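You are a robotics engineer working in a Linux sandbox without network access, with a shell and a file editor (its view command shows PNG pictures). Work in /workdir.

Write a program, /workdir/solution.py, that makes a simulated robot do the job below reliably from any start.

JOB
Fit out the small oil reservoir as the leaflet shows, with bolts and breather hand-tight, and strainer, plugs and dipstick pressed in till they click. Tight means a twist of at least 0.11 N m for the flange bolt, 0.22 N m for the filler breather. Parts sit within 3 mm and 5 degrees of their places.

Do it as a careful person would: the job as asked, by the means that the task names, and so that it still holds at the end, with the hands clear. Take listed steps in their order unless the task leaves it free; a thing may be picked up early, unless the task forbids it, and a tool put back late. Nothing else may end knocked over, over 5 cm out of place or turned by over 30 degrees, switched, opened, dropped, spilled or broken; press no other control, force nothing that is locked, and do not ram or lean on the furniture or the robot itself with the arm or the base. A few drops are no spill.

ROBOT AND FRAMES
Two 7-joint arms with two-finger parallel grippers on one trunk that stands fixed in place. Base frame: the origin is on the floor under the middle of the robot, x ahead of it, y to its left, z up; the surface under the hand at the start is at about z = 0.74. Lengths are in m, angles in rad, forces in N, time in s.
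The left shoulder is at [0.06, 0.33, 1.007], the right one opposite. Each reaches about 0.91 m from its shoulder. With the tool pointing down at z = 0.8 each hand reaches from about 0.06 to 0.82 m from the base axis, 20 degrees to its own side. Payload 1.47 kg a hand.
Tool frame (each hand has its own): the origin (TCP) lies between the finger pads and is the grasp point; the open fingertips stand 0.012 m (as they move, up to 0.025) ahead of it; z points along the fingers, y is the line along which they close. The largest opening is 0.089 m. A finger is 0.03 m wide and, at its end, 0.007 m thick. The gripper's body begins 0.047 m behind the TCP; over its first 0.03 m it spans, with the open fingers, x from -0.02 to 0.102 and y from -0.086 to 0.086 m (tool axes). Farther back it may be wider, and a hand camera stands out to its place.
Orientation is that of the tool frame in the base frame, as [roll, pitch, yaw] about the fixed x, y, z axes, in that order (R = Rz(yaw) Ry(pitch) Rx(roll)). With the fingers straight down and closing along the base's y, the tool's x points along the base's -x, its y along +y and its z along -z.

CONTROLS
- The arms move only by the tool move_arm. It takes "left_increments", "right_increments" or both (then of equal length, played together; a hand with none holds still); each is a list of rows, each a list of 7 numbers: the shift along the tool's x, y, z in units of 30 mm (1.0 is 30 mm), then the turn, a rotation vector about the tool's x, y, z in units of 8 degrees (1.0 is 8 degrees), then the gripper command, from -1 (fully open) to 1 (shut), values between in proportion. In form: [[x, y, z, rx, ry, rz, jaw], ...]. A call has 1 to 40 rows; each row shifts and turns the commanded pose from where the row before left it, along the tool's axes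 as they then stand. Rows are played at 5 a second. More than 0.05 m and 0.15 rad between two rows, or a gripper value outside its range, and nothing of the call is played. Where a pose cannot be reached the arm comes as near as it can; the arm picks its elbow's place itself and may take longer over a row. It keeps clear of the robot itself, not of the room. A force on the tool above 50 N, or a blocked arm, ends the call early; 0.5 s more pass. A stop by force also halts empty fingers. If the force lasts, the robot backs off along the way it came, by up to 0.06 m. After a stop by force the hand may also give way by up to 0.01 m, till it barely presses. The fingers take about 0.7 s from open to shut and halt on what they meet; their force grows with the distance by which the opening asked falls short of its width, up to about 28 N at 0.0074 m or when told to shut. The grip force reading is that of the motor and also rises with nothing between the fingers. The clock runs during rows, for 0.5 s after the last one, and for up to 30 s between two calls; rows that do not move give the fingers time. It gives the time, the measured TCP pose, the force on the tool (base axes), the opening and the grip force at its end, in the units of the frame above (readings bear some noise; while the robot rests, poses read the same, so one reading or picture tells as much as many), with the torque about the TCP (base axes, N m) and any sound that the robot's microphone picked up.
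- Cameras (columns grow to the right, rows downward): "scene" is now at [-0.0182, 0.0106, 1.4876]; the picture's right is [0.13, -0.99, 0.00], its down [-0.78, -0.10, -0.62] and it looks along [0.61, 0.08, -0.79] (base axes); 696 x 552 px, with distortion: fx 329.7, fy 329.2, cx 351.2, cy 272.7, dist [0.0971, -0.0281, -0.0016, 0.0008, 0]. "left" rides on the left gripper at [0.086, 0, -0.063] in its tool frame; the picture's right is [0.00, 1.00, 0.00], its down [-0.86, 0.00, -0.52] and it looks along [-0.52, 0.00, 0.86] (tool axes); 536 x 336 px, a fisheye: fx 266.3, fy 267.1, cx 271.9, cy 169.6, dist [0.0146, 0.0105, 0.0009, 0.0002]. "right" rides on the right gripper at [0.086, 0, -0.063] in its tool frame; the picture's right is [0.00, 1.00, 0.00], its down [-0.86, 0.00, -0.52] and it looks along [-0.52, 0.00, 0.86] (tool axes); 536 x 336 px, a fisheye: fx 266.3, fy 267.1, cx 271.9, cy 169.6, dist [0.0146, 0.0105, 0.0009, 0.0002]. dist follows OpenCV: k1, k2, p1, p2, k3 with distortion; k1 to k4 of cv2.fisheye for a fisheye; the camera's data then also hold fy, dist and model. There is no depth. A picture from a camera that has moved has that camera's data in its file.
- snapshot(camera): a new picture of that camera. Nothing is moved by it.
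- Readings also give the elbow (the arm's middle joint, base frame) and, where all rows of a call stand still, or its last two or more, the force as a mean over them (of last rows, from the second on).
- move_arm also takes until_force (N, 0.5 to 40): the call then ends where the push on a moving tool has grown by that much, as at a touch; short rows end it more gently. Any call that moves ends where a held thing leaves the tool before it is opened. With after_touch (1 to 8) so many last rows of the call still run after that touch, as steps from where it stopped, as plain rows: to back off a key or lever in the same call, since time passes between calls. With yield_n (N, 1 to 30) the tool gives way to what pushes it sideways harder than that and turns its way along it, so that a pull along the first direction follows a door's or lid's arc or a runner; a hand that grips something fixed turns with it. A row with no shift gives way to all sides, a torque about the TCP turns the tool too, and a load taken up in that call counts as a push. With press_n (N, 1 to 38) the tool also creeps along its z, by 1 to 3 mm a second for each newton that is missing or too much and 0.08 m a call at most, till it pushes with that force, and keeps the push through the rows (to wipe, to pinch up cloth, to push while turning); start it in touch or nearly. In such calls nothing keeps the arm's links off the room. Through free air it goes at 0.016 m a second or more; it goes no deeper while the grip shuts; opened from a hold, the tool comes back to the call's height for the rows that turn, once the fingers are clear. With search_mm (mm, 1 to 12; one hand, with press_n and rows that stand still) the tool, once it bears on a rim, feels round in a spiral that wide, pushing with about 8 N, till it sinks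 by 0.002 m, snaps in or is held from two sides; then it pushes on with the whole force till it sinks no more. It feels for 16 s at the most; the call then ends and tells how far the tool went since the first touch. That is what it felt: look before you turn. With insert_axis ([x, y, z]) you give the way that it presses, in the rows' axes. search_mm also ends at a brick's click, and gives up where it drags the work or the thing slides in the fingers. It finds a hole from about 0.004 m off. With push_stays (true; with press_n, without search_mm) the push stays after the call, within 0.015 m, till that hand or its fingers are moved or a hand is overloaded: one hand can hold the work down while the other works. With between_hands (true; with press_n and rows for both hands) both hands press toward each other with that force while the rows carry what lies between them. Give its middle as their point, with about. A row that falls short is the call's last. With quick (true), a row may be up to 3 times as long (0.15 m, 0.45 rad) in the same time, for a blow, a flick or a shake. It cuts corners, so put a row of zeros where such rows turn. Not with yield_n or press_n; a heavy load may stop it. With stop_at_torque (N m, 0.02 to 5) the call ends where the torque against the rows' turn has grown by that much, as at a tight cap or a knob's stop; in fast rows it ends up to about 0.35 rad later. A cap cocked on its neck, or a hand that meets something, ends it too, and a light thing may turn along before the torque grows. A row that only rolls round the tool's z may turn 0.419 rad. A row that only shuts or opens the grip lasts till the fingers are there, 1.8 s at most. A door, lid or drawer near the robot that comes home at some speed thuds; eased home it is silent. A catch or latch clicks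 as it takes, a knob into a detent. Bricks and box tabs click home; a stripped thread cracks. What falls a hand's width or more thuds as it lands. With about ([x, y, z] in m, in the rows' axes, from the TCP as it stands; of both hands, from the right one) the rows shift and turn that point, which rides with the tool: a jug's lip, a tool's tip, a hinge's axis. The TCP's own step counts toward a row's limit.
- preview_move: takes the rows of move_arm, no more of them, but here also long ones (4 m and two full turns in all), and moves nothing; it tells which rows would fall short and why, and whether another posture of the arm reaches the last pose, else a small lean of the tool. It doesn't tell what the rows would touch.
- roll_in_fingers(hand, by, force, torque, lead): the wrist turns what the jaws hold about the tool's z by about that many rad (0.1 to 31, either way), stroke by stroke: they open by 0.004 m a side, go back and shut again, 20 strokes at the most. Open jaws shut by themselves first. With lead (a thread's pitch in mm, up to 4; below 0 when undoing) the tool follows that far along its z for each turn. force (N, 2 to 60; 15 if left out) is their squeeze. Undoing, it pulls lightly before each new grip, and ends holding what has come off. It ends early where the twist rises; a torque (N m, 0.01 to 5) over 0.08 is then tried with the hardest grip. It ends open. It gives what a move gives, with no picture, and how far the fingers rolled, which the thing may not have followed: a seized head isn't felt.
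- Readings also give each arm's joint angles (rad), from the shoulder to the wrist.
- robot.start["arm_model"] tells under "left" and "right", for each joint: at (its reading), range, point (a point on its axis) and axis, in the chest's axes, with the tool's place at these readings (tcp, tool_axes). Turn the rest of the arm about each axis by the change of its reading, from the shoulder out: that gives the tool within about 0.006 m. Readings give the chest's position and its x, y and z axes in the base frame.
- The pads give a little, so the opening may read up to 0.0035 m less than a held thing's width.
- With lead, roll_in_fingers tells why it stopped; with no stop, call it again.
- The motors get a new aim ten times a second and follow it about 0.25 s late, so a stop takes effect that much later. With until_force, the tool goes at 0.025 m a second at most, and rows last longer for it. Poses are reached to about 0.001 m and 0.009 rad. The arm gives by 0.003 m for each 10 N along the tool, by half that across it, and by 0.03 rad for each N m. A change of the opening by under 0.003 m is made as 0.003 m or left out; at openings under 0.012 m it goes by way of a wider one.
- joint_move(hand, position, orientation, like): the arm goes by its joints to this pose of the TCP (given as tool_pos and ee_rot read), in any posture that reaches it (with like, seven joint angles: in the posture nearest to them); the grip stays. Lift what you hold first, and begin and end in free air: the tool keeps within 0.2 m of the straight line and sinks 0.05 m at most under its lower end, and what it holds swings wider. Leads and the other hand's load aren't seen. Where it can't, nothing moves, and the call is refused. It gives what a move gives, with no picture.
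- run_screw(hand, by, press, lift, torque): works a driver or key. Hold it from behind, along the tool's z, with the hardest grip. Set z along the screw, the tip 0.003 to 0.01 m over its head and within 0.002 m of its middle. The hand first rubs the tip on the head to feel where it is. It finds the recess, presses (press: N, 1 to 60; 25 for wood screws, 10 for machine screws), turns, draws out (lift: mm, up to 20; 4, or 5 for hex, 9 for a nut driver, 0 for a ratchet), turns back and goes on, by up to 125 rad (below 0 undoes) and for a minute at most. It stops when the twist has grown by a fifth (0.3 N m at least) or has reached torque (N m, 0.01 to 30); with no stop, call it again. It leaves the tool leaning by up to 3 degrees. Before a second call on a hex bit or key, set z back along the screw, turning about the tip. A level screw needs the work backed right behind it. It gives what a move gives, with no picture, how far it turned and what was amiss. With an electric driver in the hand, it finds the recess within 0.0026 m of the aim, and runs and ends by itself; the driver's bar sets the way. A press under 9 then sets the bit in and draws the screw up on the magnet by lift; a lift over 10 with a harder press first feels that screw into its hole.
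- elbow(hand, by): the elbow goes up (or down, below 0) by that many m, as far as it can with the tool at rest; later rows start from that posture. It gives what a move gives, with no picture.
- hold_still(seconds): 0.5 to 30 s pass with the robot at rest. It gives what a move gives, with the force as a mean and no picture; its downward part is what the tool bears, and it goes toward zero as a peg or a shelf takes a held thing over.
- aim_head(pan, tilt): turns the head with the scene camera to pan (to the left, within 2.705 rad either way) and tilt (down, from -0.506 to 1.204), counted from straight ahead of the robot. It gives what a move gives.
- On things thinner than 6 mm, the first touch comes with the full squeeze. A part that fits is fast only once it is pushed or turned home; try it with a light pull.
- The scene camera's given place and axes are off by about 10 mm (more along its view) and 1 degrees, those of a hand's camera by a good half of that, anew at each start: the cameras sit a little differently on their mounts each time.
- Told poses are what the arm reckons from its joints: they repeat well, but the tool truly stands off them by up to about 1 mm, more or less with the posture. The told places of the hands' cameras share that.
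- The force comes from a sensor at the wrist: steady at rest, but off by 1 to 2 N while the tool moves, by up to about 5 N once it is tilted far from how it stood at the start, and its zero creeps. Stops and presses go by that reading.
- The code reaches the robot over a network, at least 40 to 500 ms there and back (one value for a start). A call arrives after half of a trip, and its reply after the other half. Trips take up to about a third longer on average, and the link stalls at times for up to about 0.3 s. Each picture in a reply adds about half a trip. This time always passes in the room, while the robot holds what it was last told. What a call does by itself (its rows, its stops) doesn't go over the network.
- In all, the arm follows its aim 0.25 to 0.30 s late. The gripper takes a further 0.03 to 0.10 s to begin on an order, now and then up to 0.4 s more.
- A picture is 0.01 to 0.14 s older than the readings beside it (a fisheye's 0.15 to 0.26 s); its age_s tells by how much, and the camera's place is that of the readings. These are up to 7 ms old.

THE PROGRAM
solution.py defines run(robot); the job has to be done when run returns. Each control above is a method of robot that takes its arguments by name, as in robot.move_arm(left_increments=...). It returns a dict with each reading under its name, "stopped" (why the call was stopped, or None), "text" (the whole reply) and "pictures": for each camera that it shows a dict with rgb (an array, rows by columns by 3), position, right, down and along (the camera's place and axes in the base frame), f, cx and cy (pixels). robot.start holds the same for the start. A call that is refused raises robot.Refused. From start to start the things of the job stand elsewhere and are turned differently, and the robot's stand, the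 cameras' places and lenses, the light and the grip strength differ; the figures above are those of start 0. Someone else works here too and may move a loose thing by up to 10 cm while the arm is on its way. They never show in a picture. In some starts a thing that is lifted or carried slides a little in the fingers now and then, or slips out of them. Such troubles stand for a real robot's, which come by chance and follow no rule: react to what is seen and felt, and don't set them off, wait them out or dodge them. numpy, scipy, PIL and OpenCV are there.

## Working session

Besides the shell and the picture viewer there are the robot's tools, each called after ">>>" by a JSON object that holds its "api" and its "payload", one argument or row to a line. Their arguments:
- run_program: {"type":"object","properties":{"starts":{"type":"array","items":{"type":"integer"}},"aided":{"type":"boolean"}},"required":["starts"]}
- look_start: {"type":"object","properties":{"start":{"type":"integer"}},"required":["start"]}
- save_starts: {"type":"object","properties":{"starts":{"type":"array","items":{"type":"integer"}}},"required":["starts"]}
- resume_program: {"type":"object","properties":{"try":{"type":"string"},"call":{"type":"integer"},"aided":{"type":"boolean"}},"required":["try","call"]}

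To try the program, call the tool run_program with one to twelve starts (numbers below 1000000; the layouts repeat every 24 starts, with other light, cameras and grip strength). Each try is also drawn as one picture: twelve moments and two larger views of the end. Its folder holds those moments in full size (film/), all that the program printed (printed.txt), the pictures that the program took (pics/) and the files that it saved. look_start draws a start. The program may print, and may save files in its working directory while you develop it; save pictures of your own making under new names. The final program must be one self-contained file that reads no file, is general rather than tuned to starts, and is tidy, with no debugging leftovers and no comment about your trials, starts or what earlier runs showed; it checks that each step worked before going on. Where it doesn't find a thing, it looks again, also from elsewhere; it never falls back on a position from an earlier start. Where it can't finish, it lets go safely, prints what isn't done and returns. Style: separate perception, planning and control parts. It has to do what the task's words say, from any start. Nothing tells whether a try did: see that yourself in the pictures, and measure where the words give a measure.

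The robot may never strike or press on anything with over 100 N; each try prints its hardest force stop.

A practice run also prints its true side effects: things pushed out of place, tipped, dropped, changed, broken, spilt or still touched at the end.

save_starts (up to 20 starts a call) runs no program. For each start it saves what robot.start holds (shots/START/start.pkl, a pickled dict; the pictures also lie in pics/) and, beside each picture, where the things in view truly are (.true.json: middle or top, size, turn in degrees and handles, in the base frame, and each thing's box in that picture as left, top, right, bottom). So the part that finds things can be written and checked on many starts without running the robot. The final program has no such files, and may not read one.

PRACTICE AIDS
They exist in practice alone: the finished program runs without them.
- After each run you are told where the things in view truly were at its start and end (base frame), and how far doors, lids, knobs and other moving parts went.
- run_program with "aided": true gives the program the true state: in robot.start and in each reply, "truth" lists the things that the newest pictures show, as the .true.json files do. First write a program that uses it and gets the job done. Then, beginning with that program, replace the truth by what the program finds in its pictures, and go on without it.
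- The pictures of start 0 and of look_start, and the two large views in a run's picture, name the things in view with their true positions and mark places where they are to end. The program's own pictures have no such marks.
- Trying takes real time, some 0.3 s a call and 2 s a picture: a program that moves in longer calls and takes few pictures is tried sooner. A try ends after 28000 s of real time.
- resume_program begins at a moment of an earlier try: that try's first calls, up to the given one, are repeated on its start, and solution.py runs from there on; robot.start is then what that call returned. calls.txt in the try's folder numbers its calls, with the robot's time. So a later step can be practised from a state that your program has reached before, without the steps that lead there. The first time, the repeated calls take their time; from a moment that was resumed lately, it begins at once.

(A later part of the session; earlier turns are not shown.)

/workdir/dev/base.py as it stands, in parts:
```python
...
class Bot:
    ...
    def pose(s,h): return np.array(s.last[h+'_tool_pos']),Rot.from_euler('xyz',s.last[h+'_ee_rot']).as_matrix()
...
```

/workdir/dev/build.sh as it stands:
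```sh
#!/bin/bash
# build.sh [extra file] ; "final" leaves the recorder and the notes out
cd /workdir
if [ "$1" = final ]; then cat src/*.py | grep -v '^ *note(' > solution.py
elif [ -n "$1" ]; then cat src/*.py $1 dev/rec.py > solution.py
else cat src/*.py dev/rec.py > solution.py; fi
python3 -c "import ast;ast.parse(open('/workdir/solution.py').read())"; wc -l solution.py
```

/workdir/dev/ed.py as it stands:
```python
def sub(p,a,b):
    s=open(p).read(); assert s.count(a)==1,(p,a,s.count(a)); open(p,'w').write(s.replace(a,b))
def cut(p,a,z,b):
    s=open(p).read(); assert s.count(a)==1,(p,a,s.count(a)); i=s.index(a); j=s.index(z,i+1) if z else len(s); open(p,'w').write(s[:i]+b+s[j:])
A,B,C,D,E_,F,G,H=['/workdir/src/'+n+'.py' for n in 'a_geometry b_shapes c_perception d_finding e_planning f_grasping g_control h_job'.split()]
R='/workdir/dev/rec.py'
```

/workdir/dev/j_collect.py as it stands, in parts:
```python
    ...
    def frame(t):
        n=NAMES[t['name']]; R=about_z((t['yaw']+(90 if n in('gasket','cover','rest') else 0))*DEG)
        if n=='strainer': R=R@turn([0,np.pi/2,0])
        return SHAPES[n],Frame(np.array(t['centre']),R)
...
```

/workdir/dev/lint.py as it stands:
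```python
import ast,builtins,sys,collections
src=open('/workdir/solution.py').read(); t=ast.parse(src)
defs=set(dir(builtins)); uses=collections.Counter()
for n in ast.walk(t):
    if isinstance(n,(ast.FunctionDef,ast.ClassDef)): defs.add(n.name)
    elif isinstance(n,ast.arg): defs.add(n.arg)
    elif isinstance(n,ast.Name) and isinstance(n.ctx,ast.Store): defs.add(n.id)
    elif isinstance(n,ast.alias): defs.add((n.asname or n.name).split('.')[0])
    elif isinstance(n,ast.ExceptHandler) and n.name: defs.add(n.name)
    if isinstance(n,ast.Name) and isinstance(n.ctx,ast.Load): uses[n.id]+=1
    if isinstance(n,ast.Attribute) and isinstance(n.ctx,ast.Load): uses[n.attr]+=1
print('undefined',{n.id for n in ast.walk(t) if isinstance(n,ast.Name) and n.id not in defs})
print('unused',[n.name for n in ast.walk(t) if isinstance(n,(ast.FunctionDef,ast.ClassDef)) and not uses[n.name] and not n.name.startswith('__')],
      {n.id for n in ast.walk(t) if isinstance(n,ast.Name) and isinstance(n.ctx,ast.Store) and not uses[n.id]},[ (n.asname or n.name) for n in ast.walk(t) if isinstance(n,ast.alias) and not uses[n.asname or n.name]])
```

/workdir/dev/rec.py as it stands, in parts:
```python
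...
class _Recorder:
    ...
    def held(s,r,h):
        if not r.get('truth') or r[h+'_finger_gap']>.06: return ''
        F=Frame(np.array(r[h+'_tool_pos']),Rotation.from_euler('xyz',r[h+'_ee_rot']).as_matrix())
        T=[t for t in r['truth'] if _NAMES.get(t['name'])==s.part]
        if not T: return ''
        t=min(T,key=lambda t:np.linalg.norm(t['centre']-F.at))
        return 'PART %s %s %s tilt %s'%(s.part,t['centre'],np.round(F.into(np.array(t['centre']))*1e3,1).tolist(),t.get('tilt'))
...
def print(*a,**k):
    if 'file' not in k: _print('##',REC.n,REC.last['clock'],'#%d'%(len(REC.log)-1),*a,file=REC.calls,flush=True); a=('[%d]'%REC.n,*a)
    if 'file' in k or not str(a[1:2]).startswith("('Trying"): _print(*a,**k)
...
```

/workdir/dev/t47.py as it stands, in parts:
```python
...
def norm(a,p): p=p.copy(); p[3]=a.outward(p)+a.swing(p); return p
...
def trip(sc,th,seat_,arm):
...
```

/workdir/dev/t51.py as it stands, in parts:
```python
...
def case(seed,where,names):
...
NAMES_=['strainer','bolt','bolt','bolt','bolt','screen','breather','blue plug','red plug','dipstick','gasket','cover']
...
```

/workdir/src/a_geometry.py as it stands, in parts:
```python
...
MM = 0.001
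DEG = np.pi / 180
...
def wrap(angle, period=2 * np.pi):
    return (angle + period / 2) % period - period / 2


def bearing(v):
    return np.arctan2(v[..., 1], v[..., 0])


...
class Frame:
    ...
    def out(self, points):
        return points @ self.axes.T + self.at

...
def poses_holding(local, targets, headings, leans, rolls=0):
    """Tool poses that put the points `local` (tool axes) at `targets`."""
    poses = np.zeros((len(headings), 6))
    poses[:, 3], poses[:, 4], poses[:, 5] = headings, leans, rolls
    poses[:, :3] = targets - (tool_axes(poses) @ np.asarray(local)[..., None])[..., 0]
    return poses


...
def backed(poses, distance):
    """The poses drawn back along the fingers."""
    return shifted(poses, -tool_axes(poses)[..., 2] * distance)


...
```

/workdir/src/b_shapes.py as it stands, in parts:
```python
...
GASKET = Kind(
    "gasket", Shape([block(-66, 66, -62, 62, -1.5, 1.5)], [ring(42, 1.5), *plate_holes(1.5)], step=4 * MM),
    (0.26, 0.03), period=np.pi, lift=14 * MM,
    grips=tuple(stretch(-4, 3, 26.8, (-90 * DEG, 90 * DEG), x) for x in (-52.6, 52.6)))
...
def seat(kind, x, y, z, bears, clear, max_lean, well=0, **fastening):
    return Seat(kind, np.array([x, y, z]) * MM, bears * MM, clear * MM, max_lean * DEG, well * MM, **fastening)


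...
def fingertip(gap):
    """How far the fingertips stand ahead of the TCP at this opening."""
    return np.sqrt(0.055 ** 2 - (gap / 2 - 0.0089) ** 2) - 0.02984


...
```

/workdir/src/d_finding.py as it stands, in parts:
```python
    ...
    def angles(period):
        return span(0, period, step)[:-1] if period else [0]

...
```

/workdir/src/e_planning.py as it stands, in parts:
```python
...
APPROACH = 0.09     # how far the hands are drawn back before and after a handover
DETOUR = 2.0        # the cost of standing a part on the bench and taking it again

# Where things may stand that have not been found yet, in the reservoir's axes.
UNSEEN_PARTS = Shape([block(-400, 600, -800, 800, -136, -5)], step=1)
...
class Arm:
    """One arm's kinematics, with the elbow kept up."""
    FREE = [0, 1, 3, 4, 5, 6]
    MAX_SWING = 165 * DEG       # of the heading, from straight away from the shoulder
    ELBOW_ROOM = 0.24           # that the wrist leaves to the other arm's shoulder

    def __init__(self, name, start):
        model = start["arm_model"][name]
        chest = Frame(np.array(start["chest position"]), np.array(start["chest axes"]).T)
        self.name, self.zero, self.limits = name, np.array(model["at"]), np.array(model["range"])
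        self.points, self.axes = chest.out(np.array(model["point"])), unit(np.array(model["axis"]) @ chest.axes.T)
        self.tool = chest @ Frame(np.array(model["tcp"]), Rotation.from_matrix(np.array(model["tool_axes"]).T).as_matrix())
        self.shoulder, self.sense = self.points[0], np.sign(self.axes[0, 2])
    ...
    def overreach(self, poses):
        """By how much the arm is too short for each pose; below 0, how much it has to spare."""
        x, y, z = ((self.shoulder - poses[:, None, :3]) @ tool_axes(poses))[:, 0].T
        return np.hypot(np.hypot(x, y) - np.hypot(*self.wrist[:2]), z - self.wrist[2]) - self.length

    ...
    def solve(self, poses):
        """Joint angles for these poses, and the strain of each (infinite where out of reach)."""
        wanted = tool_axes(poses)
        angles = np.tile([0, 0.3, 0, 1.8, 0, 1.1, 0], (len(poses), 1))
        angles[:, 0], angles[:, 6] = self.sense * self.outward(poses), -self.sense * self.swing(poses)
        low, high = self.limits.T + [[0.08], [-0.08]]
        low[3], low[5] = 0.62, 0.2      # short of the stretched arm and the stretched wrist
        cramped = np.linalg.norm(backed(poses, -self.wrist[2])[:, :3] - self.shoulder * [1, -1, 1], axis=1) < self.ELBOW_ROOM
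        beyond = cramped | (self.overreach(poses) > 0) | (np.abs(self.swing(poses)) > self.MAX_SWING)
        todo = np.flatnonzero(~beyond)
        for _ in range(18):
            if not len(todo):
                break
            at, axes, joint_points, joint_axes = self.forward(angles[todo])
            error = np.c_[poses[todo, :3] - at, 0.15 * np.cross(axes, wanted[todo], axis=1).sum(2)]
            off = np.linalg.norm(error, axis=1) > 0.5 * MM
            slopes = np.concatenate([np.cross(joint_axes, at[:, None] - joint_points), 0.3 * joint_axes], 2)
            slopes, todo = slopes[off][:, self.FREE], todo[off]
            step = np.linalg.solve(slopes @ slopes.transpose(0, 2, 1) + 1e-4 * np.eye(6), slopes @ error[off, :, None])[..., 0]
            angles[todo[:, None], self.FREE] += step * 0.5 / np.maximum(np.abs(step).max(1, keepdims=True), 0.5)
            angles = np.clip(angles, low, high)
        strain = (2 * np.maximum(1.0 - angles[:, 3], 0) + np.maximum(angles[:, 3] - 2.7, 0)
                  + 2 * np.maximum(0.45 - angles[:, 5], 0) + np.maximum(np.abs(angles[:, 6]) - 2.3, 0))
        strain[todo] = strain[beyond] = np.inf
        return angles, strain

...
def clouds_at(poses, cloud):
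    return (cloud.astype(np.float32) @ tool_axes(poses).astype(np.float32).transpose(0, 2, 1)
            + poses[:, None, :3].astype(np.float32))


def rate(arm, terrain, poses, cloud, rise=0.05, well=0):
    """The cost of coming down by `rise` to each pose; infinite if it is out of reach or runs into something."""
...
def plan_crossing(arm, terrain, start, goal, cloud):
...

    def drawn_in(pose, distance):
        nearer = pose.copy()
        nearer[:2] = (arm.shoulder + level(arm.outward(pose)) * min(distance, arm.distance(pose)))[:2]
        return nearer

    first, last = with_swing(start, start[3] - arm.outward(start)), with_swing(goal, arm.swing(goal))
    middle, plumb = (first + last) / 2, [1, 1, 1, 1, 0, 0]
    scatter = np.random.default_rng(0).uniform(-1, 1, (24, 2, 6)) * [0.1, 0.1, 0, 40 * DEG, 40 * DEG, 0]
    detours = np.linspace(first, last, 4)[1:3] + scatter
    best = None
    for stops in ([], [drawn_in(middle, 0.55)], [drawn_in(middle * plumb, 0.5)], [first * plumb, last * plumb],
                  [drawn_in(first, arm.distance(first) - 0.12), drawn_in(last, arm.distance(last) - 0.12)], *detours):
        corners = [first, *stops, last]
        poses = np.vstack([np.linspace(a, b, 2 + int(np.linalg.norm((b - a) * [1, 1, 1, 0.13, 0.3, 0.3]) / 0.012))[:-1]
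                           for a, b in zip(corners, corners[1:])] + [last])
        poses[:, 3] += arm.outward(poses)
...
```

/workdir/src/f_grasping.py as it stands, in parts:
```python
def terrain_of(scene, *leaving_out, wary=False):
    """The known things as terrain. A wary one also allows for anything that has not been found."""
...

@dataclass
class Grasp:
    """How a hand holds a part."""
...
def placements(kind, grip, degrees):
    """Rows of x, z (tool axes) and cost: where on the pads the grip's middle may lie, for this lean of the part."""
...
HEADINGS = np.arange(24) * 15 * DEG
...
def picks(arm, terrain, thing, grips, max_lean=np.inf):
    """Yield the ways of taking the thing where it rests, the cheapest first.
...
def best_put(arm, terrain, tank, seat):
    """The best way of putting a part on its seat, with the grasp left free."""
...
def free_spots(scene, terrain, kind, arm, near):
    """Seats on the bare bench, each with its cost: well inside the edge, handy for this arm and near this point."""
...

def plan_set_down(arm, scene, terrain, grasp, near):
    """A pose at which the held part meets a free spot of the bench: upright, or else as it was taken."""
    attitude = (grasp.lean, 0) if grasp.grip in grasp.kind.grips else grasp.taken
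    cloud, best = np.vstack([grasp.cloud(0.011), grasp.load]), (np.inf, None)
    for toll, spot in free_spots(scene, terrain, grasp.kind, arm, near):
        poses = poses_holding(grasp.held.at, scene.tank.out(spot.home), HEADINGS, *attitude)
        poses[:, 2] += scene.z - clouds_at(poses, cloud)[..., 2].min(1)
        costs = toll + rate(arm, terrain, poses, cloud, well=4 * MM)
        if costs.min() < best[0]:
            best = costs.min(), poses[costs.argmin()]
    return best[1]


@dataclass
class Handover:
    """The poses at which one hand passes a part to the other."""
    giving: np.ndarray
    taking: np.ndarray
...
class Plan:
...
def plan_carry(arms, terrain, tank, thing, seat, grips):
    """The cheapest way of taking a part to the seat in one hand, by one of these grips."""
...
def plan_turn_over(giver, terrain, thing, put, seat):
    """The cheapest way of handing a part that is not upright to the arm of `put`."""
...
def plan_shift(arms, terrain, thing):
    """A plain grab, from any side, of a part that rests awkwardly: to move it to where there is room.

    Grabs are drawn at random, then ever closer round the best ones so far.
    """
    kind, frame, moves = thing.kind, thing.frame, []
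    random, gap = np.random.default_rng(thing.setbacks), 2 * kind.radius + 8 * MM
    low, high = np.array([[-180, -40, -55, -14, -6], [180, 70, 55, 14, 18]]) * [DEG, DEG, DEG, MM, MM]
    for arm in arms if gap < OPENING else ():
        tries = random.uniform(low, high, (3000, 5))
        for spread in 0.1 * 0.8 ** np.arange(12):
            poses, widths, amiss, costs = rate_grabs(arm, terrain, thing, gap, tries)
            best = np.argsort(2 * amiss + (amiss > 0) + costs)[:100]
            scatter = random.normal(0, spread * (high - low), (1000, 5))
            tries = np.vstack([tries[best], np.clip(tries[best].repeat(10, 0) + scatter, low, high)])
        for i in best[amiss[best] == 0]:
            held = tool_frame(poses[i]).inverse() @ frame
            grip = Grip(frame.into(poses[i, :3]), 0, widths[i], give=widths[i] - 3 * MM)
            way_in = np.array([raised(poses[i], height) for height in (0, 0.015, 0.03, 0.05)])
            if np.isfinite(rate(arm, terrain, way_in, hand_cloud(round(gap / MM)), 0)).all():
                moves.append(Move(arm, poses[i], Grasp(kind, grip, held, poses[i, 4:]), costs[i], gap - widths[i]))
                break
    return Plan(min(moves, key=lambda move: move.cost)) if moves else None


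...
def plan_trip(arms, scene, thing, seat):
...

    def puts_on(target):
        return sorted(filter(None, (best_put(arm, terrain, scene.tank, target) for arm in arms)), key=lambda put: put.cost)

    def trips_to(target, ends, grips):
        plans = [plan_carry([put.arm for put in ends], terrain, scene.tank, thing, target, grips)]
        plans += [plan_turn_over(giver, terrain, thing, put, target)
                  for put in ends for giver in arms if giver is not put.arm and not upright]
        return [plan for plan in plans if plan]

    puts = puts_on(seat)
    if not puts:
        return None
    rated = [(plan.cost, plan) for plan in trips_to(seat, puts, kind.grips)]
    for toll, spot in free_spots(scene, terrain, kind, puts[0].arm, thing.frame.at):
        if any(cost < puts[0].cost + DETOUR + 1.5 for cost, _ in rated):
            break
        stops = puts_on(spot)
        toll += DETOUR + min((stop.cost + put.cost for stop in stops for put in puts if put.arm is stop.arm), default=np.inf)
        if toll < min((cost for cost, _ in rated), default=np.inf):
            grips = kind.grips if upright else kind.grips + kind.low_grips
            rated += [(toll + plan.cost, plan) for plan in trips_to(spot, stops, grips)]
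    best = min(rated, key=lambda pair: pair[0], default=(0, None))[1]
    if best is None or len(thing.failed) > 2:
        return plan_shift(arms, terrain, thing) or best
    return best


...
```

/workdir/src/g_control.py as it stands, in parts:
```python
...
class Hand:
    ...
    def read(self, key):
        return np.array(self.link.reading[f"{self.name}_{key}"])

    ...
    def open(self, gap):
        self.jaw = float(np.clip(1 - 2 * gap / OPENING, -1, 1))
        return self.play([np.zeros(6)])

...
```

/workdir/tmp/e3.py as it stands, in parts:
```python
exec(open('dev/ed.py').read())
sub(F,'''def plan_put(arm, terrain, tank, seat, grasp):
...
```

```bash
cd /workdir && cat > tmp/v.py <<'EOF'
exec(open('dev/t51.py').read())
def dbg(sc,th,s):
    ter=terrain_of(sc,th); print(th.kind.name,th.frame.at,th.frame.tilt/DEG,bearing(th.frame.axis)/DEG,th.frame.yaw/DEG)
    for a in arms:
        for nm,g in(('fit',th.kind.grips),('low',th.kind.low_grips)):
            P={}
            for p in islice(picks(a,ter,th,g),400): P.setdefault((round(wrap(p.pose[3])/DEG),round(p.pose[4]/DEG)),round(float(p.cost),1))
            print(a.name,nm,P)
lay,sc,th,s=case(7,'side',NAMES_); dbg(sc,th,s); th.frame=trip(sc,th,s,arms[1])[1]; dbg(sc,th,s)
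lay,sc,th,s=case(13,'side',NAMES_); th.frame=trip(sc,th,s,arms[1])[1]; dbg(sc,th,s); print(placements(GASKET,GASKET.grips[0],0)[:,:2][::1].T*1e3,fingertip(.0268))
EOF
OMP_NUM_THREADS=1 python3 tmp/v.py
```

```text
blue plug [0.3352 0.0086 0.7537] 61.999999999999986 -48.461538461538495 -48.461538461538495
left fit {}
left low {}
right fit {(-48, 37): 2.4, (-48, 45): 2.6, (132, -30): 2.8, (132, -25): 2.9, (-48, 30): 3.1, (132, -20): 3.5}
right low {}
blue plug [0.45   0.09   0.7537] 61.999999999999986 -119.51338514609024 -119.51338514609024
left fit {(60, -25): 1.4, (60, -30): 1.5, (60, -20): 1.5, (-120, 30): 1.6, (60, -15): 1.7, (-120, 37): 1.8, (-120, 45): 2.0, (60, -10): 2.2, (-120, 52): 2.4, (60, -5): 2.9, (-120, 25): 3.2}
left low {}
right fit {(60, -25): 1.3, (60, -20): 1.5, (60, -30): 1.6, (60, -15): 1.6, (60, -10): 2.1, (60, -5): 2.8}
right low {}
gasket [ 0.87   -0.29    0.7406] 0.0 -157.13964940339076 75.0
left fit {}
left low {}
right fit {(-15, 30): 3.6, (-15, 25): 3.8, (-15, 37): 4.1, (-15, 45): 4.2, (-15, 60): 4.6}
right low {}
[[-14.     -14.     -14.     -14.     -11.     -11.     -11.     -11.      -8.      -8.      -8.      -8.      -5.      -5.      -5.      -5.      -2.      -2.      -2.      -2.       0.
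    0.       0.       0.       2.       2.       2.       2.       5.       5.       5.       5.       8.       8.       8.       8.      11.      11.      11.      11.    ]
 [ 20.4756  21.4756  22.4756  23.9756  20.4756  21.4756  22.4756  23.9756  20.4756  21.4756  22.4756  23.9756  20.4756  21.4756  22.4756  23.9756  20.4756  21.4756  22.4756  23.9756  20.4756
   21.4756  22.4756  23.9756  20.4756  21.4756  22.4756  23.9756  20.4756  21.4756  22.4756  23.9756  20.4756  21.4756  22.4756  23.9756  20.4756  21.4756  22.4756  23.9756]] 0.024975599969351794
```

```bash
cd /workdir && python3 - <<'EOF'
exec(open('dev/ed.py').read())
cut(F,'def plan_set_down(','@dataclass\nclass Handover','''def plan_set_down(arm, scene, terrain, grasp, near):
    """A pose at which the held part meets a free spot of the bench: upright, or else as it was taken.

    The heading is left to chance, so that a part does not end up in the same awkward way twice.
    """
    attitude = (grasp.lean, 0) if grasp.grip in grasp.kind.grips else grasp.taken
    cloud, best = np.vstack([grasp.cloud(0.011), grasp.load]), (np.inf, None)
    for toll, spot in free_spots(scene, terrain, grasp.kind, arm, near):
        poses = poses_holding(grasp.held.at, scene.tank.out(spot.home), HEADINGS, *attitude)
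        poses[:, 2] += scene.z - clouds_at(poses, cloud)[..., 2].min(1)
        costs = toll + rate(arm, terrain, poses, cloud, well=4 * MM) + CHANCE.uniform(0, 0.4, len(poses))
        if costs.min() < best[0]:
            best = costs.min(), poses[costs.argmin()]
    return best[1]


''')
sub(E_,'''DETOUR = 2.0        # the cost of standing a part on the bench and taking it again
''','''DETOUR = 2.0        # the cost of standing a part on the bench and taking it again
CHANCE = np.random.default_rng(0)
''')
sub(E_,'np.random.default_rng(0).uniform(-1, 1, (24, 2, 6))','CHANCE.uniform(-1, 1, (24, 2, 6))')
sub(F,'''    kind, frame, moves = thing.kind, thing.frame, []
    random, gap = np.random.default_rng(thing.setbacks), 2 * kind.radius + 8 * MM
''','''    kind, frame, gap, moves = thing.kind, thing.frame, 2 * thing.kind.radius + 8 * MM, []
''')
sub(F,'tries = random.uniform(','tries = CHANCE.uniform(')
sub(F,'scatter = random.normal(','scatter = CHANCE.normal(')
cut(F,'    def puts_on(target):','    best = min(rated','''    def puts_on(target):
        return sorted(filter(None, (best_put(arm, terrain, scene.tank, target) for arm in arms)), key=lambda put: put.cost)

    def trips_to(target, ends, grips):
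        plans = [plan_carry(arms, terrain, scene.tank, thing, target, grips)]
        plans += [plan_turn_over(giver, terrain, thing, put, target)
                  for put in ends for giver in arms if giver is not put.arm and not upright]
        return [plan for plan in plans if plan]

    puts = puts_on(seat)
    if not puts:
        return None
    rated = [(plan.cost, plan) for plan in trips_to(seat, puts, kind.grips)]
    for toll, spot in free_spots(scene, terrain, kind, puts[0].arm, thing.frame.at):
        to_beat = min((cost for cost, _ in rated), default=np.inf) - DETOUR
        if to_beat < puts[0].cost + 1.5:
            break
        stops = puts_on(replace(spot, max_lean=seat.max_lean))
        toll += min((stop.cost + put.cost for stop in stops for put in puts if put.arm is stop.arm), default=np.inf)
        if toll < to_beat:
            grips = kind.grips if upright else kind.grips + kind.low_grips
            rated += [(DETOUR + toll + plan.cost, plan) for plan in trips_to(spot, stops, grips)]
''')
EOF
dev/build.sh; python3 dev/lint.py; (OMP_NUM_THREADS=1 timeout 560 python3 dev/t47.py 0 1 2 3 4 5 6 7 8 9 10 11 > tmp/o1.txt 2>&1 & OMP_NUM_THREADS=1 timeout 560 python3 dev/t47.py 12 13 14 15 16 17 18 19 20 21 22 23 > tmp/o2.txt 2>&1; wait); cat tmp/o1.txt tmp/o2.txt
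```

```text
2441 solution.py
undefined set()
unused [] {'_'} []
0 26s left 0 strainer l-30(0.8) spot60(1.3)@0.17,0.06 | bolt r25(2.9) seat25(0.4)
1 47s left 0 strainer l45(1.8) spot-45(0.8)@0.17,0.07 | bolt r52(3.9) H1.5@0.21 y-0.33 h0.12 l-59/34 seat0(0.7) | bolt r-10(3.9) seat-10(0.5) | blue plug r-20(2.6) seat-20(0.7)
2 23s left 0 strainer l-30(0.8) spot60(1.5)@0.21,0.10
3 38s left 0 strainer l-30(0.9) spot60(1.3)@0.20,0.07 | breather r30(1.9) seat30(0.6)
4 26s left 0 strainer l60(1.8) spot-30(0.5)@0.20,0.07 | bolt r20(2.1) seat20(0.4)
5 29s left 0 strainer l-30(0.8) spot60(1.1)@0.20,0.04 | bolt r-15(3.8) seat-15(0.3) | bolt ^r0(1.0) seat0(0.3)
6 27s left 0 strainer l-30(1.5) spot60(1.3)@0.18,0.19 | bolt l-20(1.7) seat-20(0.7) | screen r25(2.1) seat25(0.7)
7 24s left 0 strainer l-30(0.8) spot60(1.2)@0.18,0.14
8 22s left 0 strainer r-30(0.9) spot60(1.1)@0.18,0.06
9 25s left 0 strainer l45(1.5) spot-45(0.8)@0.18,0.04 | bolt l-20(1.9) seat-20(1.9)^
10 32s left 0 strainer l45(1.3) spot-45(0.8)@0.20,0.05 | screen r15(1.8) seat15(0.6)
11 50s left 0 strainer l45(1.1) spot-45(0.8)@0.21,0.09 | bolt r-15(2.3) seat-15(1.6)!2 | screen r0(0.8) seat0(1.0)!2 | red plug r0(0.4) H3.2@0.17 y-0.23 h0.22 l-90/-80 seat10(1.0)
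12 41s left 0 strainer l45(1.4) spot-45(0.8)@0.18,0.06 | bolt r3(3.1) SHIFT
13 35s left 0 strainer l-30(0.8) spot60(1.4)@0.18,0.06 | screen r10(1.9) seat10(0.5)
14 24s left 0 strainer l45(1.8) spot-45(0.8)@0.19,0.14
15 45s left 0 strainer r60(1.4) spot-30(0.6)@0.20,0.14 | blue plug r0(0.4) H3.1@0.13 y-0.03 h0.18 l-75/-85 seat20(1.8) | red plug r-10(1.5)^ seat-10(0.5)^
16 35s left 0 strainer r-30(0.8) spot60(1.1)@0.07,0.05 | bolt r10(2.4)^ seat10(0.5)^
17 86s left 0 strainer l52(1.3) spot-38(0.7)@0.19,0.03 | breather r60(3.7) spot60(1.1)@0.27,0.25
18 41s left 0 strainer l-30(1.0) spot60(1.4)@0.16,0.08 | bolt l-20(3.1) seat-20(1.9)
19 21s left 0 strainer r0(0.6) H1.4@0.18 y0.29 h0.09 l-29/-59 seat0(0.3)
20 26s left 0 strainer l-30(0.9) spot60(1.3)@0.20,0.14 | blue plug r-20(1.9) seat-20(0.7)^
21 38s left 0 strainer r45(1.2) spot-45(0.8)@0.07,0.04 | bolt r0(0.5) H3.0@0.16 y-0.23 h0.17 l-90/-85 seat5(1.1)
22 20s left 0 strainer l-30(0.8) spot60(1.5)@0.17,0.11 | bolt r-20(2.1) seat-20(0.7)
23 38s left 0 strainer l-30(0.9) spot60(1.2)@0.21,0.11 | bolt r0(0.5) H2.9@0.15 y0.08 h0.18 l-75/-90 seat15(1.6) | bolt r-10(2.1) seat-10(0.7)
```

```bash
cd /workdir && python3 - <<'EOF'
exec(open('dev/ed.py').read())
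sub(E_,'''        cramped = np.linalg.norm(backed(poses, -self.wrist[2])[:, :3] - self.shoulder * [1, -1, 1], axis=1) < self.ELBOW_ROOM
        beyond = cramped | (self.overreach(poses) > 0)''','''        room = np.linalg.norm(backed(poses, -self.wrist[2])[:, :3] - self.shoulder * [1, -1, 1], axis=1)
        beyond = (room < self.MIN_ROOM) | (self.overreach(poses) > 0)''')
sub(E_,"    ELBOW_ROOM = 0.24           # that the wrist leaves to the other arm's shoulder","    MIN_ROOM = 0.24             # between the wrist and the other arm's shoulder")
sub(E_,"np.maximum(angles[:, 3] - 2.7, 0)\n","np.maximum(angles[:, 3] - 2.7, 0) + 6 * np.maximum(0.4 - room, 0)\n")
EOF
dev/build.sh; python3 dev/lint.py; (OMP_NUM_THREADS=1 timeout 560 python3 dev/t47.py 19 8 > tmp/o1.txt 2>&1 & OMP_NUM_THREADS=1 timeout 400 python3 dev/t48.py 5 60 > tmp/o2.txt 2>&1; wait); cat tmp/o1.txt; wc -l tmp/o2.txt; grep -v '^ok' tmp/o2.txt
```

```text
2441 solution.py
undefined set()
unused [] {'_'} []
19 25s left 0 strainer l-15(0.6) H1.6@0.18 y0.21 h0.12 l-59/45 seat0(0.3)
8 23s left 0 strainer l45(1.8)!3 spot-45(0.8)@0.20,0.08
47 tmp/o2.txt
BAD 17 breather [ 295. -163.] [ 0.965 -0.224] tilt 92 az 117 17s NONE
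```

```bash
cd /workdir && rm -rf src_v7 && cp -r src src_v7 && dev/build.sh final && grep -n "note" solution.py; awk 'length>130' solution.py | wc -l
```

```text
2361 solution.py
1036:        """Tells whether these views show the part sitting on this seat, and if so, takes note of how."""
0
```

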